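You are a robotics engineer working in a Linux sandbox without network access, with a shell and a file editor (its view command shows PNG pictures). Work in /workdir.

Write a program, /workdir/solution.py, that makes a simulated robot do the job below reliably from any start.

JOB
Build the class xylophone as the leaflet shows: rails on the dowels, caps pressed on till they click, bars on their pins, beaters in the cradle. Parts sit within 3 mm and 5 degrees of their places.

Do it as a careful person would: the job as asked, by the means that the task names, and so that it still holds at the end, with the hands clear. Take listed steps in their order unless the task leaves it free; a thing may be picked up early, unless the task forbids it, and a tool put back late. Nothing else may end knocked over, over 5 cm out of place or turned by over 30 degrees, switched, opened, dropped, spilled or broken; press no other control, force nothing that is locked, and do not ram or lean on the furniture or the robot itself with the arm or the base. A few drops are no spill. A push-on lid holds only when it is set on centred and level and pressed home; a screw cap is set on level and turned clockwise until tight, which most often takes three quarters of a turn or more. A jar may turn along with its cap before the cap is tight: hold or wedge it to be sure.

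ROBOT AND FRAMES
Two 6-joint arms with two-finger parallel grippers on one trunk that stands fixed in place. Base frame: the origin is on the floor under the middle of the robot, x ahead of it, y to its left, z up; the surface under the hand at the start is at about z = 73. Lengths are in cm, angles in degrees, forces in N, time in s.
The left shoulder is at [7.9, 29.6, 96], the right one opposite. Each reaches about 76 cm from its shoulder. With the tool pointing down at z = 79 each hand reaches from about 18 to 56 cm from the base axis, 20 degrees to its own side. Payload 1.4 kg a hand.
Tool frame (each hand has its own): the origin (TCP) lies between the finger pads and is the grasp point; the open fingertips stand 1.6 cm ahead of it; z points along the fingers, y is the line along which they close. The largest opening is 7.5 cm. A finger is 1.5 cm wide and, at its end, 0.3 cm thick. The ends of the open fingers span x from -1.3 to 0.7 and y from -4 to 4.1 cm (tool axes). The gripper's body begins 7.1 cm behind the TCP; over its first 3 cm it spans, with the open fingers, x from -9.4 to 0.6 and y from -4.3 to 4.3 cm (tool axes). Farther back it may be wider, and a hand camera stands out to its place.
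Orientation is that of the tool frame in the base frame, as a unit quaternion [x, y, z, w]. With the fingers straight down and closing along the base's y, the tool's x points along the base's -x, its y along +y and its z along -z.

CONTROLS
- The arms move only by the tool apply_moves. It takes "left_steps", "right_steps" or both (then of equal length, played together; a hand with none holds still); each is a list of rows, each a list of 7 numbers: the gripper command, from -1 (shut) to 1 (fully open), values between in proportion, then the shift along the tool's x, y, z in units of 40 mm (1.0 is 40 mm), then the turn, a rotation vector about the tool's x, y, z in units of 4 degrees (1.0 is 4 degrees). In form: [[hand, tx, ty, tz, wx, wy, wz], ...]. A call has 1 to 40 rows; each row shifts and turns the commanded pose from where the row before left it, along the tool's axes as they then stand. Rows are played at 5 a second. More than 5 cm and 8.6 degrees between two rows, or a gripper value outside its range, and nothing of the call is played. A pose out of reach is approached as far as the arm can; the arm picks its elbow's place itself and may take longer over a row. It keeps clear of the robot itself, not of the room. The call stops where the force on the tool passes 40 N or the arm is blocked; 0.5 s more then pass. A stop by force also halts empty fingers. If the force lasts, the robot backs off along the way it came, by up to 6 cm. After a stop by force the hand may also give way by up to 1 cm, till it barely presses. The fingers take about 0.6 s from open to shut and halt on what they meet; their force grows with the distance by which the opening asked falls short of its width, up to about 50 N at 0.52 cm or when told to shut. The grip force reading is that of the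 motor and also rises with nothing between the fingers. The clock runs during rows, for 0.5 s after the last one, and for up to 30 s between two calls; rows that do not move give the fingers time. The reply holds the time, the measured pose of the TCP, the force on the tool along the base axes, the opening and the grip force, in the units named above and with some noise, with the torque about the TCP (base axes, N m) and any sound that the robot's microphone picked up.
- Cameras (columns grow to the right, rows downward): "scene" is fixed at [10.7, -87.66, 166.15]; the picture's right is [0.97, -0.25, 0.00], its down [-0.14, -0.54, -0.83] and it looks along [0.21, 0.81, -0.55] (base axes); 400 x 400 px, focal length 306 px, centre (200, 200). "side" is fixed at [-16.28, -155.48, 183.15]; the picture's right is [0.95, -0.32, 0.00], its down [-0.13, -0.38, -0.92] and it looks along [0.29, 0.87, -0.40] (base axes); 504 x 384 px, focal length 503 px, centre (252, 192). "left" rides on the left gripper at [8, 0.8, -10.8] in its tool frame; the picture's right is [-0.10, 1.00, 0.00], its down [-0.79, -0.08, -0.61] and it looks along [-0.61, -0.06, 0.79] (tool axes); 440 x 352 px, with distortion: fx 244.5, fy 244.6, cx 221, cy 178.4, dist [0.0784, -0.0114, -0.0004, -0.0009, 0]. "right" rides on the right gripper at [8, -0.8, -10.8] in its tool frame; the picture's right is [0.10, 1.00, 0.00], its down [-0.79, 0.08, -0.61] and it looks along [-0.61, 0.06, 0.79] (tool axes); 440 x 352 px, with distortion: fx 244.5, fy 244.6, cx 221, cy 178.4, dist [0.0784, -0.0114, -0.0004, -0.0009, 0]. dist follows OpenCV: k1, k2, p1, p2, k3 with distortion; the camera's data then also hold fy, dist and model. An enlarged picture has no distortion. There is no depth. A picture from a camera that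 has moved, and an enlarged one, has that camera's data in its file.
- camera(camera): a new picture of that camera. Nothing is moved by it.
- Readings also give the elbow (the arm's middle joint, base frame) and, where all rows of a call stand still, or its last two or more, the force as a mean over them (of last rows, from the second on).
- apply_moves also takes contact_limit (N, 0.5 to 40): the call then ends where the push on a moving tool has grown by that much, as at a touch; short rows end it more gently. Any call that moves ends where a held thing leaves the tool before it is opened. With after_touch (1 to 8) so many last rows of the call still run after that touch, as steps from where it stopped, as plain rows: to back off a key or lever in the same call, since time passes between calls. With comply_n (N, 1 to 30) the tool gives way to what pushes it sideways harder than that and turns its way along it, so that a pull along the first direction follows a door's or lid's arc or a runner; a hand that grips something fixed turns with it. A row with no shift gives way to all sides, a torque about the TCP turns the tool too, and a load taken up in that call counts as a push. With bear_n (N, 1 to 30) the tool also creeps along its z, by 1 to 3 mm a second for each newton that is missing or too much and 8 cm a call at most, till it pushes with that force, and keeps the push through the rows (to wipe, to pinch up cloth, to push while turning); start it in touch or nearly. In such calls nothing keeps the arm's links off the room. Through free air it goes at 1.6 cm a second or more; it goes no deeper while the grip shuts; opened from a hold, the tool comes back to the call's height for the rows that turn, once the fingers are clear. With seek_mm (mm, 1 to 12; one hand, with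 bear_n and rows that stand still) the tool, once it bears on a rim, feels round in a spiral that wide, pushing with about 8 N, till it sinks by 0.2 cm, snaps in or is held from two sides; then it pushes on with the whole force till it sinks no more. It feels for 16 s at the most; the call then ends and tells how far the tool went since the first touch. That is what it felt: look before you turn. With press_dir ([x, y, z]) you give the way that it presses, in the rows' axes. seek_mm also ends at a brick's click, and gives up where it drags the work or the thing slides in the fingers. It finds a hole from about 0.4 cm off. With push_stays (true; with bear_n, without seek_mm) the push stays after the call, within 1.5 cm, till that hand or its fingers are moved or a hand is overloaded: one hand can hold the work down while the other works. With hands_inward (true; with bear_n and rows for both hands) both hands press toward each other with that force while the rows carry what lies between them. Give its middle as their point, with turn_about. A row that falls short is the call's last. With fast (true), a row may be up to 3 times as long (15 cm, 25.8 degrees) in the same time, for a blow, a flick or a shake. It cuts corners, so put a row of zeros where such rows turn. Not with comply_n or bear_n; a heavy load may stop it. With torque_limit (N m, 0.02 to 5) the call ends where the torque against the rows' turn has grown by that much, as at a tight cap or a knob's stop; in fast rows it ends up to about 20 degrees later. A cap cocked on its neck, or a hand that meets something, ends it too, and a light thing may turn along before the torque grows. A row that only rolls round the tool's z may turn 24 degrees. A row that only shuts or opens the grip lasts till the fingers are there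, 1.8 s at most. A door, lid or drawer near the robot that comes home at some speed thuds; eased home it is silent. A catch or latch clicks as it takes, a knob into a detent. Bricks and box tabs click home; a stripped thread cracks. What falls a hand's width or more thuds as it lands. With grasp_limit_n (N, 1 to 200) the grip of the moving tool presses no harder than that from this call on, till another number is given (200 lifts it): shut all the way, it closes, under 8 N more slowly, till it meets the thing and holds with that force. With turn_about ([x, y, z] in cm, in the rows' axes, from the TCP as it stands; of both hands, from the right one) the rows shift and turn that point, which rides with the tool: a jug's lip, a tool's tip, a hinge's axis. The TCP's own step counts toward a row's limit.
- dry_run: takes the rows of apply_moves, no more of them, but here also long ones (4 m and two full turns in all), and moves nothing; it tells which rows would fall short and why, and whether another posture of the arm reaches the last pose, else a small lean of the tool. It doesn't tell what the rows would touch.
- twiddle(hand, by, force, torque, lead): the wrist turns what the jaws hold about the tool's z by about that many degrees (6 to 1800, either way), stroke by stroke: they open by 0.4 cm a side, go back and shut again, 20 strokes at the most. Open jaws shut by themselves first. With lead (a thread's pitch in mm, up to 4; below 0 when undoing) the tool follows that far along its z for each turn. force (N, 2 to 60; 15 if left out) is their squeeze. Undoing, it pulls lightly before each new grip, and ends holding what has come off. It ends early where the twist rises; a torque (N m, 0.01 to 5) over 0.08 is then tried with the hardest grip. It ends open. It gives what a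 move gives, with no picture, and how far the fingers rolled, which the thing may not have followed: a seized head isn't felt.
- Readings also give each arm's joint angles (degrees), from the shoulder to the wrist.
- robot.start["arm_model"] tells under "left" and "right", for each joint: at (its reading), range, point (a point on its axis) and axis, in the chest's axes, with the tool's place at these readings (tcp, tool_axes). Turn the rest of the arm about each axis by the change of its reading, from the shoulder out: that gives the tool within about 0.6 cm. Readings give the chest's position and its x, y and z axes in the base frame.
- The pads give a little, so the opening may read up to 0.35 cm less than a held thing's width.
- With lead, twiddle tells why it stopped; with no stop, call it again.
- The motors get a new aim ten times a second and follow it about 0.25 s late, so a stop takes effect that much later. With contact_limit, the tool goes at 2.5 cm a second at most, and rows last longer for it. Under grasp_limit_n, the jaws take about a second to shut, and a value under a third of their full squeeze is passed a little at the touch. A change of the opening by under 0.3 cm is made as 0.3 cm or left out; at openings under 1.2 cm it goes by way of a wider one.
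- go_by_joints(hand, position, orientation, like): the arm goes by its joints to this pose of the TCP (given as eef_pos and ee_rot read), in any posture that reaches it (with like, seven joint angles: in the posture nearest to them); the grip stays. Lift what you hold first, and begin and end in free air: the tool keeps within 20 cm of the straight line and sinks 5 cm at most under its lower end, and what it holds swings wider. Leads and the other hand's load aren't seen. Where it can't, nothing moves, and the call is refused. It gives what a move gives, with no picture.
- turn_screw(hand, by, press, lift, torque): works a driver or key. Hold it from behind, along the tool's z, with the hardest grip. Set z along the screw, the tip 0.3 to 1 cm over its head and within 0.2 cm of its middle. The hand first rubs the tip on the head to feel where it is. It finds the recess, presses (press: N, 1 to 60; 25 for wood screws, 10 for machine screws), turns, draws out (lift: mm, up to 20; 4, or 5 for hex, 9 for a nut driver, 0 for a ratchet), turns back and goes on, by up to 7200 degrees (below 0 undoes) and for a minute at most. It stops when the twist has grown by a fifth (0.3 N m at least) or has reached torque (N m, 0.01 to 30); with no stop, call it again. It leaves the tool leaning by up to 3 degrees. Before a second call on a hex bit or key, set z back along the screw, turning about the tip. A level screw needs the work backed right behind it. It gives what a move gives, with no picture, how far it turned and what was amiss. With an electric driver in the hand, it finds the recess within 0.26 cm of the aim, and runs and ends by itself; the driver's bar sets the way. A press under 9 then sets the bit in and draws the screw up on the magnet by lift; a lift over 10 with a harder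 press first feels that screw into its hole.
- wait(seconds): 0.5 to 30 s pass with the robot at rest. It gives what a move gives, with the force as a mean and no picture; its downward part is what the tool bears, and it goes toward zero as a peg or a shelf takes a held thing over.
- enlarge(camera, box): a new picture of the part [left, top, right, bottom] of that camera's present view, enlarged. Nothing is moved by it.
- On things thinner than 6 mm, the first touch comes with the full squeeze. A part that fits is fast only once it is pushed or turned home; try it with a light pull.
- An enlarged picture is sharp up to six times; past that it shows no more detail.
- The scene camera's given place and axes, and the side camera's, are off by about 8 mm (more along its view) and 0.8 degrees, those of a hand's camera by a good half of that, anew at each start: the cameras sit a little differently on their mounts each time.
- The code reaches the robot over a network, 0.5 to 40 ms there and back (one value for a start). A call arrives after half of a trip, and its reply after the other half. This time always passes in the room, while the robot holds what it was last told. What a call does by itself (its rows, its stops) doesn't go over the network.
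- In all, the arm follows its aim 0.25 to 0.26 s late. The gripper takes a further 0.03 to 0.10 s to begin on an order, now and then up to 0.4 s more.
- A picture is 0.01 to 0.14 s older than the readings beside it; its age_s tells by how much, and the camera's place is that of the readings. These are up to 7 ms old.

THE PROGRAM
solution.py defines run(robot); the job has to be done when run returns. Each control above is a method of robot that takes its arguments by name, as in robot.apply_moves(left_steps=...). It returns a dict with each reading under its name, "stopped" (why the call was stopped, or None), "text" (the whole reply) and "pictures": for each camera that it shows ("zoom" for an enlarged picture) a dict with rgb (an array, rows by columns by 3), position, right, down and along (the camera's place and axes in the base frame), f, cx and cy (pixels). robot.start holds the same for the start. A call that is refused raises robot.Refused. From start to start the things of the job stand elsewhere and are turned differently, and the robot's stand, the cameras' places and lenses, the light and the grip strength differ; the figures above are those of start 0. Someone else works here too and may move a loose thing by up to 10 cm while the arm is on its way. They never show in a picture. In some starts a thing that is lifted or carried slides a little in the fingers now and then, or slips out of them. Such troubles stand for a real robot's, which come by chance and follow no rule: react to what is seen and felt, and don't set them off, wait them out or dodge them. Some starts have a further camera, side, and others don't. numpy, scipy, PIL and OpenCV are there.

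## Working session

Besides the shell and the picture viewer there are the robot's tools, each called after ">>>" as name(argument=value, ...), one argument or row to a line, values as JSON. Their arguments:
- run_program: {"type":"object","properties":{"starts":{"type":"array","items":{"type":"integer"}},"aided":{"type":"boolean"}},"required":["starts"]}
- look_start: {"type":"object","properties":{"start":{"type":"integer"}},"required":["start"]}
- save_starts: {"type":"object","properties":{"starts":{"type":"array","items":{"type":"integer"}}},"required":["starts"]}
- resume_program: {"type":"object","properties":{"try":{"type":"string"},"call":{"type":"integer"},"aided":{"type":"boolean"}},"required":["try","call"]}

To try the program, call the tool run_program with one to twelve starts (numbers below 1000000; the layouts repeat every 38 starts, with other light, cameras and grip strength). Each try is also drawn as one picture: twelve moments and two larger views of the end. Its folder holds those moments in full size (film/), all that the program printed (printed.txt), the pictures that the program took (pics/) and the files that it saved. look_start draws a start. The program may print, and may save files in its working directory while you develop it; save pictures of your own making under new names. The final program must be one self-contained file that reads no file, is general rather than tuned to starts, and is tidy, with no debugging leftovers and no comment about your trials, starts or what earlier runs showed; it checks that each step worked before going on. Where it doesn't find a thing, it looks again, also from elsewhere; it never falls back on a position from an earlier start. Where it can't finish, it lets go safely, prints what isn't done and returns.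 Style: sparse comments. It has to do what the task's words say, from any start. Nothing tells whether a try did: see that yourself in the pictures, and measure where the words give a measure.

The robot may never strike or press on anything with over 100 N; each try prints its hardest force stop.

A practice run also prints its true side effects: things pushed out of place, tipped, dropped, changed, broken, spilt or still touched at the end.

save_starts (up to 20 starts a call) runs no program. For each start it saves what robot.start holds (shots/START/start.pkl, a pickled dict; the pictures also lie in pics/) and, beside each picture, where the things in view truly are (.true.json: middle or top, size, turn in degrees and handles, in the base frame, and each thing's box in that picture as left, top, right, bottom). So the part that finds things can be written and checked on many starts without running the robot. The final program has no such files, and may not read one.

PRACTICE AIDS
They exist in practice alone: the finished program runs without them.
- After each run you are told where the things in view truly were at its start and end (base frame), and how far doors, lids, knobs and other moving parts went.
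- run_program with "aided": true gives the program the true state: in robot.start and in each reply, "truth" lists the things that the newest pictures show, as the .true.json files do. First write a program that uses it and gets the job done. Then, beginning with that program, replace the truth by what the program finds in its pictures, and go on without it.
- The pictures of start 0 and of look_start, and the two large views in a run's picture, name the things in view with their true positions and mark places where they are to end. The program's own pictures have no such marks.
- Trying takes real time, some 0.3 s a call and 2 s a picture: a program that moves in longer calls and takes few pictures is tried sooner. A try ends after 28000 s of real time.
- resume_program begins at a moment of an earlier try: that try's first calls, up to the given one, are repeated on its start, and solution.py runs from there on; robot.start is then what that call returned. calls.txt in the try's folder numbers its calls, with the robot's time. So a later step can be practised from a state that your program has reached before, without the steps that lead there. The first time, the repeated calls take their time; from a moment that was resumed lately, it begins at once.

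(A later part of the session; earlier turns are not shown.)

```bash
cd /workdir; cat src/a_kin.py src/b_model.py src/c_vision.py
```

```text
"""Builds the class xylophone: rails, caps, bars, beaters. Lengths in cm, angles in radians."""
import contextlib
import functools
import itertools
from collections import namedtuple

import cv2
import numpy as np
from scipy import ndimage
from scipy.linalg import block_diag
from scipy.spatial import ConvexHull, cKDTree
from scipy.spatial.transform import Rotation

DEG = np.pi / 180
X, Y, Z = np.eye(3)


# ---------------------------------------------------------------- poses

def rot(v):
    return cv2.Rodrigues(np.asarray(v, float))[0]


def rotvec(R):
    return Rotation.from_matrix(R[:3, :3]).as_rotvec()


def pose(p=(0, 0, 0), R=None):
    T = np.eye(4)
    T[:3, 3] = p
    if R is not None:
        T[:3, :3] = R
    return T


def inv(T):
    return np.linalg.inv(T)


def apply(T, P):
    return np.asarray(P, float) @ T[:3, :3].T + T[:3, 3]


def flat(x, y, z, yaw=0.0):
    return pose((x, y, z), rot(Z * yaw))


def shifted(T, d):
    return pose(T[:3, 3] + d, T[:3, :3])


def nudged(T, d):
    """T shifted by d[:3] and turned about its own origin by d[3:], both in the outer axes."""
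    return pose(T[:3, 3] + d[:3], rot(d[3:]) @ T[:3, :3])


def diff(A, B):
    """The d with nudged(B, d) == A."""
    return np.r_[A[:3, 3] - B[:3, 3], rotvec(A[:3, :3] @ B[:3, :3].T)]


def straight(A, B, pace=1.5):
    """Poses from A to B, without A."""
    d = diff(B, A)
    n = int(np.ceil(max(np.linalg.norm(d[:3]) / pace, np.linalg.norm(d[3:]) / (5 * DEG)) - 1e-6))
    return [nudged(A, d * (i + 1) / n) for i in range(n)]


def spread(shifts, degrees, T=np.eye(4)):
    """A covariance of shifts along and turns about the axes of T."""
    root = block_diag(T[:3, :3], T[:3, :3]) * np.r_[np.ones(3) * shifts, np.ones(3) * degrees * DEG]
    return root @ root.T


def yaw_of(T):
    return np.arctan2(T[1, 0], T[0, 0])


def wrap(a, period=2 * np.pi):
    return (a + period / 2) % period - period / 2


def unit(v):
    return v / np.maximum(np.linalg.norm(v, axis=-1, keepdims=True), 1e-12)


def tool(p, yaw=0.0, pitch=0.0):
    """Fingers down, leaning ahead by pitch, the whole turned by yaw; they close level."""
    return pose(p, rot(Z * yaw) @ rot(-Y * pitch) @ np.diag([-1.0, 1, -1]))


# ---------------------------------------------------------------- arm kinematics

UPPER, FORE, BEND, WRIST = 26.4, np.hypot(24.5, 6), np.arctan2(6, 24.5), 7.4
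TCP = np.array([4.4, 0, 16.63])
Q_LOW = np.array([-148, -88, -64, -88, -88, -118]) * DEG
Q_HIGH = np.array([148, 118, 69, 88, 88, 118]) * DEG
AXES = np.array([Z, Y, Y, Y, -Z, X])
LINKS = np.array([(2, 0, 0), (0, 0, UPPER), (24.5, 0, 6), (WRIST, 0, 0), (0, 0, 0), (TCP[2], 0, -TCP[0])])


def fk(side, q, axes=False):
    """Tool pose of the arm on this side (+1 left), or a stack of them; with axes also each joint's point and axis."""
    p, R, points, dirs = np.array([6.0, 30.0 * side, 96.0]), np.eye(3), [], []
    for angle, axis, link in zip(np.moveaxis(q, -1, 0)[..., None, None], AXES, LINKS):
        points.append(p)
        dirs.append(R @ axis)
        along = np.outer(axis, axis)
        R = R @ (along + np.cos(angle) * (np.eye(3) - along) + np.sin(angle) * np.cross(np.eye(3), axis))
        p = p + R @ link
    T = np.zeros(q.shape[:-1] + (4, 4))
    T[..., :3, :3], T[..., :3, 3], T[..., 3, 3] = R @ np.array([Z, Y, -X]), p, 1
    return (T, np.array(points), np.array(dirs)) if axes else T


def jacobian(side, q):
    T, points, dirs = fk(side, q, True)
    return np.vstack([np.cross(dirs, T[:3, 3] - points).T, dirs.T])


def ik(side, T):
    """Joint angles for a tool pose, or a stack of them; beyond the arm's length the elbow comes out straight."""
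    R = T[..., :3, :3]
    x, y, z = np.moveaxis(T[..., :3, 3] - R @ TCP - (6, 30 * side, 96), -1, 0)
    swing = np.arctan2(y, x)
    R, c, s = np.moveaxis(R, (-2, -1), (0, 1)), np.cos(swing), np.sin(swing)
    out, across, up = c * R[0] + s * R[1], c * R[1] - s * R[0], R[2]
    dip, turn = np.arctan2(-up[2], out[2]), -np.arcsin(np.clip(across[2], -1, 1))
    c, s = np.cos(dip), np.sin(dip)
    roll = np.arctan2(s * out[1] + c * up[1], np.sin(turn) * (c * out[1] - s * up[1]) + np.cos(turn) * across[1])
    r, h = np.hypot(x, y) - 2 - WRIST * c, z + WRIST * s
    bend = np.arccos(np.clip((r * r + h * h - UPPER ** 2 - FORE ** 2) / (2 * UPPER * FORE), -1, 1))
    shoulder = np.arctan2(r, h) - np.arctan2(FORE * np.sin(bend), UPPER + FORE * np.cos(bend))
    elbow = bend - np.pi / 2 + BEND
    return np.stack([swing, shoulder, elbow, dip - shoulder - elbow, turn, roll], -1)


def gravity(q):
    """Roughly what the arm's weight does at joints 2 to 5."""
    upper, fore, dip = np.moveaxis(np.cumsum(q[..., 1:4], -1), -1, 0)
    wrist = (1.1 + 0.7 * np.cos(q[..., 4])) * np.cos(dip)
    elbow = wrist + 4.9 * np.cos(fore) + 1.2 * np.sin(fore)
    return np.stack([elbow + 8.4 * np.sin(upper), elbow, wrist, -0.7 * np.sin(dip) * np.sin(q[..., 4])], -1)


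def slack(side, q):
    """How far (radians) the arm stays from its joints' ends and from the plate it stands on; below 0 out of reach."""
    points = np.array([(8, 0.8 * side, -10.8), (0.6, 2.2, 0.8), (0.6, -2.2, 0.8), (1, 6, -8.6), (1, -6, -8.6),
                       (-9, 4.7, -8), (-9, -4.7, -8)])
    front, top = np.array([(19.2, 87.2)] + [(17.9, 87)] * 2 + [(15.5, 91)] * 2 + [(18.7, 90.4)] * 2).T
    x, y, z = np.moveaxis(fk(side, q)[..., :3, :] @ np.c_[points, np.ones(7)].T, -2, 0)
    room = np.minimum(np.maximum(x - front, z - top).min(-1), np.hypot(x[..., 0] - 6, y[..., 0] - 30 * side) - 10.7)
    return np.minimum(np.minimum(q - Q_LOW, Q_HIGH - q).min(-1), room / 7)


# ---------------------------------------------------------------- the kit's shapes
# Each part's origin is the middle of its underside. The box's x runs from its cradle to its far wall.

BARS = ("red", "orange", "yellow", "green", "teal", "blue", "purple", "pink")
COLOURS = dict(
    wood=(228, 203, 152), box=(94, 56, 17), table=(152, 157, 152), felt=(161, 25, 29), brass=(175, 135, 80),
    black=(33, 28, 19), red=(200, 42, 27), orange=(248, 140, 40), yellow=(220, 180, 17), green=(52, 168, 84),
    teal=(22, 148, 144), blue=(42, 108, 205), purple=(102, 58, 156), pink=(250, 135, 178), hand=(38, 30, 17),
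    paper=(200, 200, 195))
# The range of hue, and the least saturation and brightness.
HUES = dict(red=(-12, 14, 0.55, 0.3), orange=(18, 35, 0.45, 0.7), yellow=(42, 58, 0.55, 0.5),
            green=(105, 155, 0.3, 0.25), teal=(162, 198, 0.35, 0.25), blue=(203, 240, 0.3, 0.25),
            purple=(250, 295, 0.3, 0.25), pink=(315, 350, 0.15, 0.5))


class Solid:
    """A convex solid: its planes, and points along its edges with the two faces that meet there."""

    def __init__(self, corners, colour, shade=1.0):
        corners = np.asarray(corners, float)
        hull = ConvexHull(corners)
        _, first, face = np.unique(hull.equations.round(4) + 0.0, axis=0, return_index=True, return_inverse=True)
        self.planes, face = hull.equations[first], face.ravel()
        self.corners, self.colour, self.rgb = corners, colour, shade * np.array(COLOURS[colour], float)
        self.low, self.high = corners.min(0), corners.max(0)
        self.middle = (self.low + self.high) / 2
        self.radius = np.linalg.norm(corners - self.middle, axis=1).max()
        rows = []
        for i, k in itertools.product(range(len(face)), range(3)):
            j = hull.neighbors[i, k]
            if j > i and face[j] != face[i]:
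                a, b = corners[np.delete(hull.simplices[i], k)]
                length = np.linalg.norm(b - a)
                n = int(np.ceil(length / 0.12))
                along = a + (np.arange(n)[:, None] + 0.5) / n * (b - a)
                rest = np.r_[(b - a) / n, self.planes[face[i], :3], self.planes[face[j], :3]]
                rows.append(np.c_[along, np.tile(rest, (n, 1))])
        self.edges = np.vstack(rows).reshape(-1, 4, 3)


def block(xs, ys, zs, colour):
    return Solid(list(itertools.product(xs, ys, zs)), colour)


def turned(x, y, profile, colour, shade=1.0, sides=16):
    """A solid of revolution about an upright axis; profile lists (radius, z)."""
    a = np.arange(sides) * 2 * np.pi / sides
    return Solid(np.vstack([np.c_[x + r * np.cos(a), y + r * np.sin(a), z + 0 * a] for r, z in profile]), colour, shade)


def hole(x, y, z, radius, colour):
    return turned(x, y, [(radius, z - 0.01), (radius, z + 0.004)], colour, 0.35)


def lengthwise(profile, colour):
    return Solid(turned(0, 0, profile, colour).corners[:, [2, 0, 1]], colour)


WALL_TOP, DOWEL_TOP, RAIL_TOP, FELT_TOP, PIN_TOP, BAR_TOP, CAP_TOP = 4.0, 6.2, 1.15, 1.42, 3.07, 1.1, 1.6
BOARD_THICKNESS, BAR_PITCH, PIN_PITCH, RAIL_HOLE, MIDDLE = 1.2, 3.2, 3.21, 15.72, 4.24
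DOWELS = [(MIDDLE + row * (4.015 + end * 0.972), end * 15.695) for row in (1, -1) for end in (1, -1)]
NOTCHES, CRADLE_AXIS, REST_Y, REST_AXIS = (-5.98, -9.18), 2.65, 40.2, 1.9
PLATE = block((-15, 17.2), (-48, 48), (83, 86.5), "hand")


def box_shape():
    solids = [block((-10.8, 10.8), (-16.75, 16.75), (0, 0.75), "box")]
    solids += [block(xs, (-14.7, 14.7), (0.75, WALL_TOP), "box") for xs in ((-2.35, -1.85), (10.3, 10.8))]
    solids += [turned(x, y, [(0.4, WALL_TOP), (0.4, 6.0), (0.27, DOWEL_TOP)], "wood") for x, y in DOWELS]
    for end in (1, -1):
        solids.append(block((-2.35, 10.8), (14.7 * end, 16.75 * end), (0.75, WALL_TOP), "box"))
        ys = (7.1 * end, 7.9 * end)
        solids.append(block((-10.68, -4.48), ys, (0.75, 2.1), "box"))
        for a, b, c, d in ((-10.68, -10.68, -10.08, -9.88), (-8.48, -8.28, -6.88, -6.68), (-5.28, -5.08, -4.48, -4.48)):
            profile = ((a, 2.1), (a, 2.7), (b, 3.1), (c, 3.1), (d, 2.7), (d, 2.1))
            solids.append(Solid([(x, y, z) for x, z in profile for y in ys], "box"))
    return solids


def board_shape():
    solids = [block((-20.8, 12.2), (-42.5, 42.5), (-BOARD_THICKNESS, 0), "wood")]
    for i, j in itertools.product((1, -1), repeat=2):
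        solids += [block((7.1 * i, 7.9 * i), (y * j, (y + 0.6) * j), (0, 2.4), "wood") for y in (38.9, 40.9)]
        solids.append(block((7.1 * i, 7.9 * i), (39.5 * j, 40.9 * j), (0, 1.35), "wood"))
    return solids


def rail_shape():
    solids = [block((-16.75, 16.75), (-0.9, 0.9), (0, RAIL_TOP), "wood"),
              block((-12.98, 12.98), (-0.57, 0.57), (RAIL_TOP, FELT_TOP), "felt")]
    solids += [hole(end * RAIL_HOLE, 0, RAIL_TOP, 0.47, "wood") for end in (1, -1)]
    pin = [(0.19, FELT_TOP), (0.19, 2.75), (0.1, PIN_TOP)]
    return solids + [turned((i - 3.5) * PIN_PITCH, 0, pin, "brass", sides=12) for i in range(8)]


def bar_length(i):
    return 17 - 5 * i / 7


def bar_shape(i):
    half = bar_length(i) / 2
    return [block((-half, half), (-1.24, 1.24), (0, BAR_TOP), BARS[i])] + [
        hole(end * 0.553 * half, 0, z, 0.3, BARS[i]) for end in (1, -1) for z in (BAR_TOP, 0.006)]


def cap_shape():
    return [turned(0, 0, [(0.78, 0), (0.78, 1.28), (0.52, CAP_TOP)], "black", sides=24)]


def beater_shape():
    ball = [(1.2 * np.sin(a), 9.9 - 1.2 * np.cos(a)) for a in np.linspace(0.3, np.pi - 0.15, 10)]
    return [lengthwise([(0.55, -9.4), (0.55, 9.0)], "wood"), lengthwise(ball, "red")]


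def fingertips(gap):
    """The two finger ends, in the tool's axes."""
    corners = np.array([(0.58, 0, 1.6), (0.58, 0.27, 1.6), (-0.62, 0, 1.6), (-0.62, 0.1, 1.6),
                        (0.56, 0, -1.1), (0.56, 0.77, -1.1), (-2.65, 0, -1.1), (-2.65, 0.1, -1.1)])
    return [Solid((corners + (0, gap / 2, 0)) * (1, side, 1), "black") for side in (1, -1)]


@functools.lru_cache
def hand_shade(gap, tips=True):
    """What the hand hides from its camera, with a margin."""
    solids = [block((-9.4, 1.0), (-7, 7), (-12, -5.4), "hand")]
    for side in (1, -1):
        sections = [(-1.0, 0.65, -2.7, 0.87), (-7.0, 0.85, -7.0, 3.5)]
        for a, b in ([(1.7, 0.68, -0.72, 0.37), sections[0]], sections)[not tips:]:
            solids.append(Solid([(x, side * (gap / 2 + y), z) for z, near, far, thick in (a, b)
                                 for x in (near, far) for y in (-0.08, thick)], "hand"))
    return solids


# ---------------------------------------------------------------- matching shapes to pictures

def tone(rgb):
    """Brightness and two colour ratios as logarithms: their steps across an edge don't depend on the light."""
    r, g, b = np.moveaxis(np.log(np.asarray(rgb, np.float32) + 14), -1, 0)
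    return np.stack([0.25 * (r + g) + 0.12 * b, r - g, 0.7 * (g - b)], -1)


class Picture:
    def __init__(self, data):
        self.rgb, self.f = data["rgb"], data["f"]
        self.centre = np.array([data["cx"], data["cy"]]) - 0.5
        self.size = np.array(self.rgb.shape[1::-1])
        self.read = pose(data["position"], np.array([data["right"], data["down"], data["along"]]).T)
        self.tones = tone(self.rgb)

    def project(self, P):
        """Pixels of points given in the camera's axes."""
        return self.f * P[..., :2] / np.maximum(P[..., 2:], 1e-3) + self.centre

    def rays(self, uv):
        xy = (uv - self.centre) / self.f
        return unit(np.concatenate([xy, np.ones_like(xy[..., :1])], -1))

    def inside(self, uv, margin=0):
        return ((uv >= margin) & (uv <= self.size - 1 - margin)).all(-1)


def sample(image, uv):
    uv = uv.astype(np.float32)
    return cv2.remap(image, uv[..., 0], uv[..., 1], cv2.INTER_LINEAR, borderMode=cv2.BORDER_REPLICATE)


def cast(scene, rays):
    """Where rays from the origin first meet the scene, a list of (solids, pose): distances and the solids' numbers."""
    depth, which, k = np.full(len(rays), np.inf), np.full(len(rays), -1), 0
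    for solids, T in scene:
        origin, d = inv(T)[:3, 3], rays @ T[:3, :3]
        for s in solids:
            c = s.middle - origin
            near = np.flatnonzero((d @ c) ** 2 > c @ c - s.radius ** 2)
            if len(near):
                slope, height = d[near] @ s.planes[:, :3].T, s.planes[:, :3] @ origin + s.planes[:, 3]
                t = -height / np.where(np.abs(slope) < 1e-9, 1e-9, slope)
                enter = np.where(slope < -1e-9, t, -np.inf).max(1)
                hit = (enter > 0) & (enter < np.where(slope < -1e-9, np.inf, t).min(1)) & (enter < depth[near])
                depth[near[hit]], which[near[hit]] = enter[hit], k
            k += 1
    return depth, which


def outline(pic, group, others, spacing):
    """Visible edge points of the group (poses in the camera's axes), with normals and the tone step expected there.

    The step is zero on faint edges, which only the shading shows.
    """
    rows = []
    for solids, T in group:
        E = np.vstack([s.edges for s in solids]) @ T[:3, :3].T
        rows.append(E + np.outer([1, 0, 0, 0], T[:3, 3]))
    E = np.vstack(rows)
    facing = np.einsum("nij,nj->ni", E[:, 2:], unit(E[:, 0]))
    sharp = (E[:, 2] * E[:, 3]).sum(1) < 0.5
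    crease = sharp & (facing < -0.15).all(1)
    uv = pic.project(E[:, 0])
    keep = (facing < 0).any(1) & (sharp | (facing >= 0).any(1))
    keep &= (E[:, 0, 2] > 2) & pic.inside(uv, 4)
    E, uv, crease = E[keep], uv[keep], crease[keep]
    along = pic.project(E[:, 0] + E[:, 1]) - uv
    length = np.linalg.norm(along, axis=1)
    keep = np.diff(np.floor(np.cumsum(np.minimum(length, spacing)) / spacing), prepend=0) > 0
    P, uv, crease, normal = E[keep, 0], uv[keep], crease[keep], unit(along[keep]) @ [[0, 1], [-1, 0]]
    scene = group + others
    solids = [s for body, _ in scene for s in body]
    depth, which = (a.reshape(2, -1) for a in cast(scene, pic.rays(np.vstack([uv + 0.4 * normal, uv - 0.4 * normal]))))
    depth = np.minimum(depth, 1e3)
    tones = tone([s.rgb for s in solids] + [COLOURS["table"]])
    hand = np.array([s.colour == "hand" for s in solids] + [False])
    step = tones[which[0]] - tones[which[1]]
    clear = np.linalg.norm(step, axis=1) > 0.3
    keep = (np.abs(depth.min(0) - np.linalg.norm(P, axis=1)) < 0.1 + 3 * P[:, 2] / pic.f) & ~hand[which].any(0)
    keep &= (which < sum(len(body) for body, _ in group)).any(0)
    keep &= clear | (np.abs(depth[0] - depth[1]) > 0.6) | (crease & (which[0] == which[1]))
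    return P[keep], normal[keep], (step * clear[:, None])[keep]


def edge_steps(image, uv, normal, reach, stride):
    """The image's change across each edge point, at offsets along its normal."""
    offsets = np.arange(-reach - 1, reach + 2) * stride
    image = cv2.GaussianBlur(image.astype(np.float32), (0, 0), 0.8 * stride)
    line = uv[:, None] + normal[:, None] * offsets[:, None]
    side = normal[:, None] @ [[0, 1], [-1, 0]] * 1.2 * stride
    profile = (sample(image, line - side) + sample(image, line) + sample(image, line + side)) / 3
    return profile[:, 2:] - profile[:, :-2]


def edge_scores(pic, uv, normal, step, reach, stride):
    """How well the picture shows the expected step, at offsets along each normal."""
    seen = edge_steps(pic.tones, uv, normal, reach, stride)
    size, expected = np.linalg.norm(seen, axis=-1), np.linalg.norm(step, axis=1)[:, None]
    good = np.einsum("nkc,nc->nk", seen, unit(step))
    odd = np.sqrt(np.maximum(size ** 2 - good ** 2, 0))
    return np.where(expected > 0, np.maximum(good - 0.4 * odd, 0) / (0.2 + 0.35 * expected), 0.35 * np.tanh(size / 0.13))


def edge_places(pic, uv, normal, reach, stride):
    """For each offset, where the steepest change of colour next to it lies, to a fraction of a step."""
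    size = np.linalg.norm(edge_steps(pic.rgb, uv, normal, reach + 2, stride), axis=-1)
    a, b, c = size[:, :-2], size[:, 1:-1], size[:, 2:]
    exact = np.arange(-reach - 1, reach + 2) + np.clip(0.5 * (a - c) / np.minimum(a - 2 * b + c, -1e-6), -0.6, 0.6)
    best = np.argmax([b[:, :-2], b[:, 1:-1], b[:, 2:]], 0) + np.arange(2 * reach + 1)
    return np.take_along_axis(exact, best, 1)


def lever(pic, P, normal, R, pivot):
    """Pixels along the normals per shift and turn about the pivot; R and pivot as the camera sees them."""
    g = np.c_[normal, -(normal * P[:, :2]).sum(1) / P[:, 2]] * (pic.f / P[:, 2:])
    return np.c_[g @ R, np.cross(P - pivot, g) @ R]


def nearest_edges(scores, places, expected, width):
    """Offset and score of the best peak near the expected offset, all in steps."""
    inner, places = scores[:, 1:-1], places[:, 1:-1]
    peaks = np.minimum(inner, 0.8) * (inner >= scores[:, :-2]) * (inner > scores[:, 2:])
    best = np.arange(len(peaks)), (peaks / (1 + ((places - expected[:, None]) / width) ** 2)).argmax(1)
    return places[best], peaks[best]


class Match:
    """Moves a group of bodies rigidly about a pivot till its edges lie on those in the pictures.

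    shift is the result, as for nudged; info is what the pictures alone tell about it;
    share is the part of the expected edge that was seen, and count the number of points on it.
    """

    def __init__(self, pics, camera, group, others, pivot, cov, carried=()):
        self.pics, self.view, self.group, self.others = pics, inv(camera), group, others
        self.pivot, self.carried = pose(pivot), carried
        self.shift, self.info, self.share, self.count = np.zeros(6), np.zeros((6, 6)), 0.0, 0
        self.cov = cov
        if self.search():
            for reach, stride in ((8, 2), (7, 1), (5, 1)):
                self.refine(reach, stride)

    def moved(self, T):
        return nudged(self.pivot, self.shift) @ inv(self.pivot) @ T

    def edges(self, spacing):
        group = [(s, self.view @ self.moved(T)) for s, T in self.group]
        others = [(s, self.view @ T) for s, T in self.others]
        others += [(s, self.view @ self.moved(T)) for s, T in self.carried]
        pivot = apply(self.view, self.pivot[:3, 3] + self.shift[:3])
        for pic in self.pics:
            P, normal, step = outline(pic, group, others, spacing)
            if len(P):
                yield pic, P, normal, step, lever(pic, P, normal, self.view[:3, :3], pivot)

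    def search(self):
        """Draws shifts from the prior, in narrowing rounds, and keeps the one that most edges agree with."""
        tables, levers, reach = [], [], 30
        for pic, P, normal, step, J in self.edges(7):
            spread = np.sqrt(np.einsum("ni,ij,nj->n", J, self.cov, J))
            stride = np.clip(3 * np.percentile(spread, 80) / reach, 1, 6)
            tables.append(np.minimum(edge_scores(pic, pic.project(P), normal, step, reach, stride), 0.7))
            levers.append(J / stride)
        if sum(map(len, tables)) < 8:
            return False
        thin = slice(None, None, 1 + sum(map(len, tables)) // 400)
        table, J = np.vstack(tables)[thin], np.vstack(levers)[thin]
        rng, root, rows = np.random.default_rng(0), np.linalg.cholesky(self.cov), np.arange(len(table))
        A, draws = (J @ root).astype(np.float32), rng.normal(size=(3000, 6))
        for size, blur in ((0.35, 3.0), (0.18, 2.0), (0.09, 1.2), (0.04, 0.8), (0, 0.6)):
            soft = ndimage.gaussian_filter1d(ndimage.maximum_filter1d(table, 1 + 2 * int(blur), axis=1), blur, axis=1)
            soft[:, [0, -1]] = 0.05
            at = np.clip(np.rint(draws.astype(np.float32) @ A.T).astype(int) + reach, 0, 2 * reach)
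            best = draws[np.argsort(0.002 * (draws ** 2).sum(1) - soft[rows, at].mean(1))[:20]]
            draws = np.vstack([best, np.repeat(best, 50, 0) + size * rng.normal(size=(1000, 6))])
        self.shift = root @ best[0]
        return True

    def refine(self, reach, stride):
        found = list(self.edges(4))
        if not found:
            self.info, self.share, self.count = np.zeros((6, 6)), 0.0, 0
            return
        scores = np.vstack([edge_scores(pic, pic.project(P), n, step, reach, stride) for pic, P, n, step, _ in found])
        places = np.vstack([edge_places(pic, pic.project(P), n, reach, stride) for pic, P, n, *_ in found])
        J = np.vstack([f[4] for f in found]) / stride
        blur = np.concatenate([np.hypot(0.6 * stride, 0.012 * pic.f / P[:, 2]) for pic, P, *_ in found]) / stride
        prior, d = np.linalg.inv(self.cov), np.zeros(6)
        for width in (4, 3, 2, 1.5, 1.5, 1.2):
            at, score = nearest_edges(scores, places, J @ d, width * blur[:, None] + 1)
            miss = (at - J @ d) / blur
            weight = np.clip(score / 0.4 - 0.25, 0, 1) / (1 + (miss / width) ** 2) ** 2 / blur ** 2 / 4
            self.info = J.T @ (weight[:, None] * J)
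            d = np.linalg.solve(self.info + prior, J.T @ (weight * at) - prior @ self.shift)
        self.shift = np.r_[self.shift[:3] + d[:3], rotvec(rot(d[3:]) @ rot(self.shift[3:]))]
        seen = (score > 0.15) & (np.abs(miss) < 2)
        worth = np.where(np.concatenate([f[3].any(1) for f in found]), 1, 0.3)
        self.share, self.count = seen @ worth / worth.sum(), seen @ worth


def render(pic, camera, scene):
    """For each pixel, coarsely, the name of the colour that the scene shows there and that surface's height."""
    v, u = np.mgrid[1.5:pic.size[1]:4, 1.5:pic.size[0]:4]
    rays = pic.rays(np.c_[u.ravel(), v.ravel()])
    depth, which = cast([(solids, inv(camera) @ T) for solids, T in scene], rays)
    names = np.array([s.colour for solids, _ in scene for s in solids] + [""])[which]
    heights = apply(camera, rays * np.minimum(depth, 1e3)[:, None])[:, 2]
    rows, columns = np.minimum(np.indices(pic.size[::-1]) // 4, np.reshape(u.shape, (2, 1, 1)) - 1)
    return [a.reshape(u.shape)[rows, columns] for a in (names, heights)]


def hsv(rgb):
    return np.moveaxis(cv2.cvtColor(np.asarray(rgb, np.float32) / 255, cv2.COLOR_RGB2HSV), -1, 0)


def coloured(pic, expected, colour):
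    """Where the picture shows a colour, once the cast that shows on the expected wood or table is taken off."""
    ground = "wood" if (expected == "wood").mean() > 0.04 else "table"
    gain = COLOURS[ground] / np.maximum(np.median(pic.rgb[expected == ground], 0), 20) if ground in expected else 1
    hue, saturation, value = hsv(cv2.GaussianBlur(pic.rgb * gain, (0, 0), 0.6))
    if colour == "black":
        around = cv2.morphologyEx(value, cv2.MORPH_CLOSE, cv2.getStructuringElement(cv2.MORPH_ELLIPSE, (51, 51)))
        return (value < 0.6 * around) & (value < 0.42) & ((saturation < 0.5) | (value < 0.2))
    low, high, dullest, darkest = HUES[colour]
    return ((hue - low) % 360 < high - low) & (saturation > dullest) & (value > darkest)
```

```bash
cd /workdir; cat src/d_arm.py src/e_kit.py
```

```text
# ---------------------------------------------------------------- an arm

class Trouble(Exception):
    """A step didn't go as planned."""


class Calibration:
    """What separates an arm's readings from its true pose, learnt from its pictures by a Kalman filter."""

    OFFSET, SAG, BASE, HAND, LOCAL, PLAY = slice(0, 6), slice(6, 10), slice(10, 16), slice(16, 22), slice(22, 28), 28
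    BACKLASH, CENTRE, ROUGHNESS = 0.18 * DEG, pose((40, 0, 78)), spread(0.05, 0.12)

    def __init__(self, side):
        self.side, self.x = side, np.zeros(29)
        self.x[self.SAG] = np.array([0.03, 0.08, 0.33, 0.2]) * DEG
        self.P = block_diag(spread(2.5 * DEG, 2.5), np.diag(np.array([0.1, 0.15, 0.3, 0.3]) * DEG) ** 2,
                            spread((3, 3, 0.8), (1, 1, 3)), spread(0.12, 0.5), self.ROUGHNESS, self.BACKLASH ** 2)

    def base(self, x):
        return nudged(self.CENTRE, x[self.BASE]) @ inv(self.CENTRE)

    def tool(self, q, x=None):
        x = self.x if x is None else x
        link = q + x[self.OFFSET]
        link[1:5] += x[self.SAG] * gravity(link)
        link[0] += x[self.PLAY]
        return nudged(self.base(x) @ fk(self.side, link) @ nudged(np.eye(4), x[self.HAND]), x[self.LOCAL])

    def joints(self, T):
        """The readings at which the tool is truly at T (or a stack of poses), the swing's play left out."""
        x, T = self.x, T.copy()
        T[..., :3, 3] -= x[self.LOCAL][:3]
        T[..., :3, :3] = rot(-x[self.LOCAL][3:]) @ T[..., :3, :3]
        link = ik(self.side, inv(self.base(x)) @ T @ inv(nudged(np.eye(4), x[self.HAND])))
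        link[..., 1:5] -= x[self.SAG] * gravity(link)
        return link - x[self.OFFSET]

    def slope(self, q):
        T = self.tool(q)
        return np.array([diff(self.tool(q, self.x + d), T) for d in 1e-4 * np.eye(29)]).T / 1e-4

    def doubt(self, q):
        H = self.slope(q)
        return H @ self.P @ H.T

    def follow(self, before, after):
        """A move takes up the swing's play, and leaves behind what was learnt about that one spot."""
        step, keep, fresh = after - before, np.ones(29), np.zeros((29, 29))
        way = np.linalg.norm(step)
        keep[self.LOCAL] = near = np.exp(-way / 0.3)
        fresh[self.LOCAL, self.LOCAL] = (1 - near ** 2) * self.ROUGHNESS
        keep[self.PLAY] = loose = np.exp(-way / 0.05 - abs(step[0]) / self.BACKLASH)
        fresh[self.PLAY, self.PLAY] = (1 - loose ** 2) * (0.5 * self.BACKLASH) ** 2
        self.x[self.LOCAL] *= near
        self.x[self.PLAY] = np.clip(self.x[self.PLAY] - step[0], -self.BACKLASH, self.BACKLASH)
        self.P = self.P * np.outer(keep, keep) + fresh

    def surprise(self, q, T, info):
        d = diff(T, self.tool(q))
        return d @ np.linalg.solve(np.eye(6) + info @ (self.doubt(q) + spread(0.08, 0.2)), info @ d)

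    def learn(self, q, T, info):
        """Takes in that the tool was seen at T; a surprise is mostly put down to this one spot."""
        info = np.linalg.solve(np.eye(6) + info @ spread(0.02, 0.05), info)
        if self.surprise(q, T, info) > 20:
            d = diff(T, self.tool(q))
            self.P[self.LOCAL, self.LOCAL] += np.outer(d, d) + spread(0.1, 0.25)
        start = self.x.copy()
        for _ in range(2):
            H = self.slope(q)
            gain = self.P @ H.T @ np.linalg.solve(np.eye(6) + info @ H @ self.P @ H.T, info)
            self.x = start + gain @ (diff(T, self.tool(q)) + H @ (self.x - start))
        self.P = self.P - gain @ H @ self.P
        self.P = (self.P + self.P.T) / 2


class Arm:
    """Moves one tool to true poses, against the sag, friction and play of its joints."""

    STIFFNESS = np.array([8000, 8000, 8000, 2000, 2000, 2000])
    JERK = np.array([0.1, 0.25, 0.2, 0.25, 0.1, 0.1]) * DEG
    LAGS = np.array([[-0.3, -0.62, -0.7, -0.35, -0.3, -0.3], [0.3, 0.7, 0.35, 0.5, 0.3, 0.3]]) * DEG
    SUBSETS = np.array(list(itertools.product((0, 1), repeat=6)))

    def __init__(self, robot, hand):
        self.robot, self.hand, self.side = robot, hand, 1 if hand == "left" else -1
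        self.cal, self.q, self.holds, self.grip = Calibration(self.side), None, None, None
        self.clicked = False
        self.note(robot.start)
        self.aim, self.opening, self.sense = self.q.copy(), self.gap, np.ones(6)
        self.lags = self.LAGS.copy()
        self.lens = robot.start["pictures"][hand]
        self.mount = self.eye = inv(fk(self.side, self.q)) @ Picture(self.lens).read
        self.anchor()

    @property
    def T(self):
        return self.cal.tool(self.q)

    def track(self, q, read):
        """Refines joint angles by the tool's pose; both are read coarsely rounded."""
        weight = 1 / np.array([0.008] * 3 + [0.04 * DEG] * 3)
        J = weight[:, None] * jacobian(self.side, q)
        q = q + np.linalg.solve(J.T @ J + np.eye(6) / (0.04 * DEG) ** 2, J.T @ (weight * diff(read, fk(self.side, q))))
        if self.q is not None:
            self.cal.follow(self.q, q)
        self.q = q

    def note(self, reply):
        own = {key.split("_", 1)[1]: value for key, value in reply.items() if key.startswith(self.hand + "_")}
        self.angles = list(own["joint angles"])
        q = (np.delete(self.angles, 2) - (0, 0, 90, 0, 90, 0)) * np.where((0, 1, 1, 1, 0, 0), 1, -self.side) * DEG
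        self.track(q, pose(own["eef_pos"], Rotation.from_quat(own["ee_rot"]).as_matrix()))
        self.gap, self.force = own["finger_gap"], np.array(own.get("mean force", own["ft_force"]))
        self.clicked |= any(sound in reply.get("heard", "") for sound in ("snap", "click"))

    def slack(self, T):
        return slack(self.side, self.cal.joints(T))

    def photo(self, point=None, zoom=1.0):
        """A picture from the hand's camera, enlarged about a point."""
        size = np.array(self.lens["rgb"].shape[1::-1], float)
        middle = half = size / 2
        if point is not None:
            half, seen = half / zoom, apply(inv(self.T @ self.eye), point)
            middle = self.lens["f"] * seen[:2] / max(seen[2], 1) + (self.lens["cx"], self.lens["cy"])
            middle = np.clip(middle, half, size - half)
        box = np.r_[middle - half, middle + half].tolist()
        pic = Picture(self.robot.enlarge(camera=self.hand, box=box)["pictures"]["zoom"])
        self.track(self.q, pic.read @ inv(self.mount))
        return pic

    def play(self, aims, rest=0):
        """Sends joint aims as rows."""
        aims = list(aims) + [aims[-1]] * rest
        hand = float(np.clip(self.opening / 3.75 - 1, -1, 1))
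        while aims:
            rows = []
            while aims and len(rows) < 40:
                D = inv(fk(self.side, self.aim)) @ fk(self.side, aims[0])
                parts = int(max(np.linalg.norm(D[:3, 3]) / 4.5, np.linalg.norm(rotvec(D)) / (8 * DEG))) + 1
                aim = aims.pop(0) if parts == 1 else self.aim + (aims[0] - self.aim) / parts
                D, self.aim = inv(fk(self.side, self.aim)) @ fk(self.side, aim), aim
                rows.append([hand, *(D[:3, 3] / 4).tolist(), *(rotvec(D) / DEG / 4).tolist()])
            reply = self.robot.apply_moves(**{self.hand + "_steps": rows})
            self.note(reply)
            short = [key for key in reply if "out of reach" in key]
            if reply["stopped"] or short:
                self.aim = self.q.copy()
                if "commanded pose is now the measured one" not in reply["text"]:
                    self.anchor()
                raise Trouble(reply["stopped"] or f"the {self.hand} hand fell short at {reply[short[0]]}")

    def anchor(self):
        """Rows only add to the robot's command, so this sets it outright to the present aim."""
        T = fk(self.side, self.aim)
        try:
            self.note(self.robot.go_by_joints(hand=self.hand, position=T[:3, 3].tolist(), like=self.angles,
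                                              orientation=Rotation.from_matrix(T[:3, :3]).as_quat().tolist()))
        except self.robot.Refused:
            pass

    def swing(self, goal):
        """Goes by the joints, high over everything."""
        self.aim = self.cal.joints(goal)
        self.anchor()
        self.settle()

    def settle(self):
        for _ in range(6):
            before = self.q
            self.note(self.robot.wait(seconds=0.5))
            if np.abs(self.q - before).max() < 0.1 * DEG:
                return

    def fingers(self, opening):
        if 0.03 < abs(opening - self.opening) < 0.35:
            self.fingers(opening + 0.7)
        self.opening = opening
        self.play([self.aim], 1)

    def lag(self, sense):
        return np.where(sense > 0, self.lags[1], self.lags[0])

    def run(self, path):
        """Follows true poses, one a row, with each joint's aim ahead by its friction."""
        aims, last = [], self.q
        for q in self.cal.joints(np.array(path)):
            self.sense = np.where(np.abs(q - last) > 0.05 * DEG, np.sign(q - last), self.sense)
            last = q
            aims.append(q + self.lag(self.sense) + np.eye(6)[0] * self.sense[0] * self.cal.BACKLASH)
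        self.play(aims, 1)

    def line(self, goal, pace=1.5):
        self.run(straight(self.T, goal, pace) or [goal])

    def ascent(self, T, height, pace=1.5):
        """Poses from T up to that height: straight up as far as the arm reaches, and on from there by the shoulder."""
        path = [T] + straight(T, shifted(T, Z * max(height - T[2, 3], 0)), pace)
        q = self.cal.joints(np.array(path))
        good = 1 + np.cumprod(slack(self.side, q[1:]) > min(slack(self.side, q[0]), 1 * DEG)).sum()
        radius = np.hypot(T[0, 3] - 6, T[1, 3] - 30 * self.side)
        for k in range(good, len(path)):
            turn = (path[k][2, 3] - path[good - 1][2, 3]) / radius
            wrist = np.clip(Q_HIGH[3] - 2 * DEG - q[good - 1, 3], 0, turn)
            path[k] = self.cal.tool(q[good - 1] + (0, -turn, 0, wrist, 0, 0))
        return path

    def rise(self, by):
        self.run(self.ascent(self.T, self.T[2, 3] + by, 0.7)[1:])

    def step(self, goal, free=True):
        """One short move. Joints that would have to start by a hair jump instead, so others stand in for them."""
        weight = 1 / np.array([0.03, 0.03, 0.15, 0.35 * DEG, 0.35 * DEG, 0.15 * DEG])
        J, d = weight[:, None] * jacobian(self.side, self.q), weight * diff(goal, self.T)
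        some = J * self.SUBSETS[:, None]
        moves = np.linalg.solve(some.transpose(0, 2, 1) @ some + np.eye(6) / (3 * DEG) ** 2, (d @ some)[..., None])[..., 0]
        smooth = moves * self.sense > 0.2 * DEG
        noise = np.where(smooth, 0.07 * DEG, self.JERK) * np.linalg.norm(J, axis=0) * self.SUBSETS
        idle = (moves @ J[2] - d[2] / 2) * d[2] < -0.1
        best = np.argmin(((moves @ J.T - d) ** 2 + noise ** 2).sum(1) + 1000 * idle)
        move, active, before = moves[best], self.SUBSETS[best] > 0, self.q
        self.sense = np.where(active, np.sign(move), self.sense)
        move[0] += active[0] * (self.sense[0] * self.cal.BACKLASH + self.cal.x[self.cal.PLAY])
        resting = self.lags.mean(0) + 0.3 * (self.lag(self.sense) - self.lags.mean(0))
        self.play([before + move + np.where(active, self.lag(self.sense), resting)])
        miss = before + move - self.q
        if free:
            for j in np.flatnonzero(active):
                self.lags[int(self.sense[j] > 0), j] += 0.4 * np.clip(miss[j], -0.3 * DEG, 0.3 * DEG)
            self.lags = self.lags.clip(self.LAGS - 0.4 * DEG, self.LAGS + 0.4 * DEG)

    def lower(self, goal, pace=0.4, free=True):
        """Goes down to goal in short steps; tells whether nothing was in the way."""
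        stuck = 0
        for _ in range(25):
            height = self.T[2, 3] - goal[2, 3]
            self.step(shifted(goal, Z * height * (1 - 1 / max(round(height / pace), 1))), free)
            left = self.T[2, 3] - goal[2, 3]
            stuck = stuck + 1 if height - left < 0.08 else 0
            if left < 0.15 or stuck > 1 + free:
                return left < 0.3
        return False

    def bear(self, force, spot=None):
        """Aims so far beyond where the tool is (or the spot) that the joints' springs give this force."""
        q = self.q if spot is None else self.cal.joints(spot) - np.eye(6)[0] * self.cal.x[self.cal.PLAY]
        torque = force @ jacobian(self.side, q)[:3]
        aim = q + self.lags.mean(0) + torque / self.STIFFNESS
        self.play([self.aim + (aim - self.aim) * (i + 1) / 3 for i in range(3)], 2)


# ---------------------------------------------------------------- the parts and where they are

TABLE = 73.0
PITCHES = np.arange(-50, 51, 5) * DEG
PAD = 1.25


def spins(axis, degrees):
    return np.array([pose(R=rot(axis * a * DEG)) for a in degrees])


class Part:
    """A part: T is its pose (None while unknown), rest its pose on a flat top, and mark its plainest spot.

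    patch is the length, width and height of what shows in its colour.
    pinches lists where the fingers may close on it (middle, axis, cost), and depth how far past they reach;
    spare is how far each stands off it before.
    guide is the height over its place at which it meets its pins or dowels; keys are the points that meet them.
    """

    def __init__(self, kind):
        self.kind, self.T, self.fitted, self.rest, self.mark = kind, None, False, np.eye(4), np.zeros(3)
        self.turns, self.rolls, self.colour, self.spare = spins(Z, (0, 180)), None, "red", 0.75
        if kind == "rail":
            self.shape, self.keys = rail_shape(), np.outer((1, -1), X * RAIL_HOLE)
            self.pinches = [(np.array([i * PIN_PITCH, 0, 2.3]), X, cost)
                            for i, cost in ((0, 0.5), (1, 0.1), (-1, 0.1), (2, 0.2), (-2, 0.2))]
            self.width, self.depth, self.guide = PIN_PITCH + 0.38, 0.6, DOWEL_TOP - WALL_TOP
            self.patch, self.spare = (26, 1.14, FELT_TOP), 0.5
        elif kind == "cap":
            self.shape, self.keys = cap_shape(), np.zeros((1, 3))
            self.turns, self.rolls = spins(Z, range(0, 360, 15)), Z
            self.pinches = [(apply(T, (x, 0, z)), T[:3, 1], cost) for T in self.turns[:12]
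                            for x, z, cost in ((0, 0.85, 0), (0.25, 1.25, 1.5), (-0.25, 1.25, 1.5))]
            self.width, self.depth, self.guide = 1.56, 0.55, DOWEL_TOP - WALL_TOP - RAIL_TOP
            self.colour, self.patch = "black", (1.56, 1.56, 0.8)
        elif kind == "beater":
            self.shape, self.keys = beater_shape(), np.outer((1, -1), X * 7.5)
            self.turns, self.rolls = spins(X, (0, 10, -10, 20, -20)), X
            self.pinches = [(X * x, Y, 0.03 * abs(x - 2)) for x in (2, -1, -4)]
            self.width, self.depth, self.guide = 1.1, 0.62, 1.0
            self.rest, self.mark = pose(Z * 0.87, rot(-Y * 1.9 * DEG)), X * 9.9
            self.patch = (2.4, 2.4, 1.2)
        else:
            index = BARS.index(kind)
            self.shape, self.keys = bar_shape(index), np.outer((1, -1), X * 0.553 * bar_length(index) / 2)
            self.pinches = [(np.array([x, 0, 0.55]), Y, 0.25 * abs(x)) for x in (0, 2, -2)]
            self.width, self.depth, self.guide = 2.48, 0.25, PIN_TOP - FELT_TOP
            self.colour, self.patch = kind, (bar_length(index), 2.48, 0.8)
        self.shades, self.last = [self.colour] + ["felt"] * (self.colour == "red"), None
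        self.name = kind + " bar" if kind in BARS else kind
        points = np.vstack([s.edges[:, 0] for s in self.shape])
        self.cloud = points[np.unique(np.rint(points / 0.5), axis=0, return_index=True)[1]]

    @property
    def firm(self):
        return self.fitted and self.kind in ("rail", "cap")

    def gripped(self, gap):
        return self.width - 0.45 < gap < self.width + 0.2

    def lose(self, near=None):
        self.T, self.fitted, self.last = None, False, self.T[:3, 3] if near is None else near

    def misses(self, T, target):
        """How far its keys are, when it is at T, from theirs at the target."""
        return apply(T, self.keys) - apply(target, self.keys)

    def doubts(self, T):
        """The likely and the possible error of a guess at its pose."""
        if self.kind == "cap":
            return spread((0.4, 0.4, 0.05), (0.5, 0.5, 15)), spread((0.5, 0.5, 0.3), (6, 6, 20))
        if self.kind == "beater":
            return spread((0.4, 0.4, 0.08), (0.3, 0.3, 4)), spread(0.5, 7)
        return spread((0.6, 0.4, 0.06), (0.5, 0.3, 2), T), spread((0.8, 0.5, 0.5), (14, 5, 3), T)

    def grips(self, T):
        """Tool poses, in its own axes, that pinch it when it lies at T, and what speaks against each."""
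        grips, costs, up = [], [], T[2, :3]
        for (middle, axis, cost), sign in itertools.product(self.pinches, (1, -1)):
            if abs(axis @ up) < 0.3:
                y = sign * axis
                down = unit((up @ y) * y - up)
                for pitch in PITCHES:
                    z = rot(-y * pitch) @ down
                    pad = middle - down * (0.35 * np.cos(pitch) + 0.6 * abs(np.sin(pitch)) - self.depth)
                    grips.append(pose(pad - PAD * z, np.c_[np.cross(y, z), y, z]))
                    costs.append(cost + 2 * abs(axis @ up))
        return np.array(grips).reshape(-1, 4, 4), np.array(costs)


def finger_cloud(backs):
    """Points on a finger, so far back from its end, with its pad at y = 0."""
    points = []
    for back in backs:
        far, thick = -0.65 - 0.75 * back, max(0.3 + 0.18 * back, 0.46 * back - 0.5)
        for share in np.linspace(0, 1, 5 + int(1.5 * back)):
            points += [(0.62 + share * (far - 0.7), y, 1.6 - back) for y in (0, thick * (1 - 0.7 * share))]
    return np.array(points)


FINGER_END, MIRROR = finger_cloud(np.r_[0:3:0.4]), np.array([[(1, 1, 1)], [(1, -1, 1)]])


@functools.lru_cache
def hand_cloud(gap, ends=True):
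    """Points on the fingers, the gripper's body and its camera, in the tool's axes."""
    fingers = (finger_cloud(np.r_[0 if ends else 3:9:0.75]) + Y * gap / 2) * MIRROR
    body = itertools.product(np.linspace(-9.4, 1, 8), np.linspace(-5, 5, 7), (-7, -11, -16))
    camera = np.array(list(itertools.product((-2.4, -0.8, 0.8, 2.4), (-3, -1.5, 0, 1.5, 3), (0.3, -2.6))))
    return np.vstack([*fingers, list(body), camera @ rot(-Y * 38 * DEG).T + (8, 0, -10.8)])


class Relief:
    """How high a scene reaches over each spot of the table."""

    CELL, CORNER, SIZE = 0.1, np.array([5, -75]), np.array([950, 1500])

    def __init__(self, scene):
        self.tops = {0: np.zeros(self.SIZE, np.float32)}
        for solid, T in ((solid, T) for solids, T in scene for solid in solids):
            cells = self.cells(apply(T, solid.corners))
            area = tuple(map(slice, cells.min(0), cells.max(0) + 1))
            x, y = (index * self.CELL + corner for index, corner in zip(np.ogrid[area], self.CORNER))
            top, bottom = np.inf, -np.inf
            for a, b, c, d in solid.planes @ inv(T):
                height = (a * x + d + b * y).astype(np.float32) / np.float32(-c if abs(c) > 1e-6 else -1e-6)
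                top, bottom = (np.minimum(top, height), bottom) if c > -1e-6 else (top, np.maximum(bottom, height))
            self.tops[0][area] = np.maximum(self.tops[0][area], np.where(top > bottom, top, 0))

    def cells(self, points):
        return np.clip(np.rint((points[..., :2] - self.CORNER) / self.CELL).astype(int), 0, self.SIZE - 1)

    def gaps(self, poses, points, margin=0):
        """For each pose, how far these points stay over all that lies within the margin around them."""
        if margin not in self.tops:
            self.tops[margin] = cv2.dilate(self.tops[0], np.ones((2 * round(margin / self.CELL) + 1,) * 2))
        P = points.reshape(-1, 3) @ np.swapaxes(poses[..., :3, :3], -1, -2) + poses[..., None, :3, 3]
        gaps = P[..., 2] - self.tops[margin][tuple(np.moveaxis(self.cells(P), -1, 0))]
        return gaps.reshape(poses.shape[:-2] + points.shape[:-1]).min(-1)


class Kit:
    """The box on its board (T), and the parts."""

    def __init__(self):
        self.T, self.box, self.board = None, box_shape(), board_shape()
        self.parts = [Part(kind) for kind in ("rail",) * 2 + ("cap",) * 4 + BARS + ("beater",) * 2]
        leaflet = [(x + lean * z, y, z) for x, lean in ((14.5, 0.36), (40, 0)) for y in (-23, 23) for z in (-1.2, 32)]
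        self.around = [block((-60, 60), (-90, 90), (-5, -BOARD_THICKNESS), "table"), Solid(leaflet, "paper")]

    def steps(self):
        """The leaflet's steps, in order: the kind of part and its place in the box's axes."""
        for a, b in (DOWELS[:2], DOWELS[2:]):
            yield "rail", flat((a[0] + b[0]) / 2, 0, WALL_TOP, np.arctan2(a[1] - b[1], a[0] - b[0]))
        for x, y in DOWELS:
            yield "cap", flat(x, y, WALL_TOP + RAIL_TOP)
        for i, colour in enumerate(BARS):
            yield colour, flat(MIDDLE, (3.5 - i) * BAR_PITCH, WALL_TOP + FELT_TOP)
        for x in NOTCHES:
            yield "beater", flat(x, 0, CRADLE_AXIS, -90 * DEG)

    def landmarks(self):
        """What stands firmly enough to tell where a camera is."""
        return [(self.box + self.board, self.T)] + [(p.shape, p.T) for p in self.parts if p.firm]

    def others(self, *but):
        return [(p.shape, p.T) for p in self.parts if p.T is not None and not p.firm and p not in but]

    def obstacles(self, but=None):
        return self.landmarks() + self.others(but) + [(self.around, self.T)]

    def bears(self, part, T):
        """Whether the part, at T, rests on something with both its halves, and isn't sunk in it."""
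        gaps = Relief(self.obstacles(part)).gaps(T, part.cloud[:, None])
        halves = [gaps[part.cloud[:, 0] * half > -0.6].min() for half in (1, -1)]
        return max(halves) < 0.45 and np.mean(gaps < -0.3) < 0.08

    def guesses(self, part, P, visible):
        """Poses of the part that would give a patch of its colour at the points P, the likeliest first."""
        length, width, height = part.patch
        middle, (variances, axes) = P.mean(0), np.linalg.eigh(np.cov(P[:, :2].T))
        axis, (across, along) = np.r_[axes[:, 1], 0], np.sqrt(12 * np.maximum(variances, 0))
        if not (0.45 * width < across < 1.5 * width + 0.3 and 0.4 * length < along < length + 2):
            return []
        if length < 3 and not all(visible(middle + 1.3 * d) for d in (X, -X, Y, -Y)):
            return []
        if part.kind == "cap":
            lying = pose(middle) @ spins(Z, range(0, 360, 45)) @ pose(-X * height, rot(Y * 90 * DEG))
            return [pose(middle - Z * height), *lying]
        if part.kind == "beater":
            x, y, _ = apply(inv(self.T), middle)
            if abs(x - part.mark[0]) < 3 and abs(abs(y) - REST_Y) < 1.5:
                return [self.T @ flat(0, np.sign(y) * REST_Y, REST_AXIS)]
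            return list(pose(middle) @ spins(Z, range(0, 360, 15)) @ pose(R=part.rest[:3, :3]) @ pose(-part.mark))
        reach = (P - middle) @ axis
        ends = [end - way * length / 2 for end, way in ((reach.min(), -1), (reach.max(), 1))
                if visible(middle + axis * (end + way))]
        if not ends or np.ptp(ends) > 2.5:
            return []
        return [flat(*middle + axis * np.mean(ends) - Z * height, np.arctan2(axis[1], axis[0]))]

    def spots(self, part, rest):
        """Poses at which the part, resting like this, can be set down: on the bare board, or a rail across the box."""
        grid = itertools.product(np.arange(-17, 8, 3), np.arange(-33, 34, 3), np.arange(-180, 180, 30) * DEG)
        spots = np.array([flat(x, y, 0, yaw) for x, y, yaw in grid]) @ rest
        points = np.einsum("nij,kj->nki", spots[:, :2, :3], part.cloud[::3]) + spots[:, None, :2, 3]
        edge = 0.8 if part.kind == "rail" else 2.0
        free = (np.abs(points - (-4.3, 0)) < (16.5 - edge, 38 - edge)).all((1, 2))
        free &= (np.abs(points) > (12.3, 18.3)).any(2).all(1)
        spots, points = spots[free], points[free]
        others = [apply(inv(self.T) @ p.T, p.cloud)[:, :2] for p in self.parts if p.T is not None and p is not part]
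        spots = spots[cKDTree(np.vstack(others)).query(points, distance_upper_bound=2)[0].min(1) > 1.5]
        if part.kind == "rail":
            spots = np.vstack([spots, flat(MIDDLE, 0, WALL_TOP, 90 * DEG) @ part.turns])
        return self.T @ spots
```

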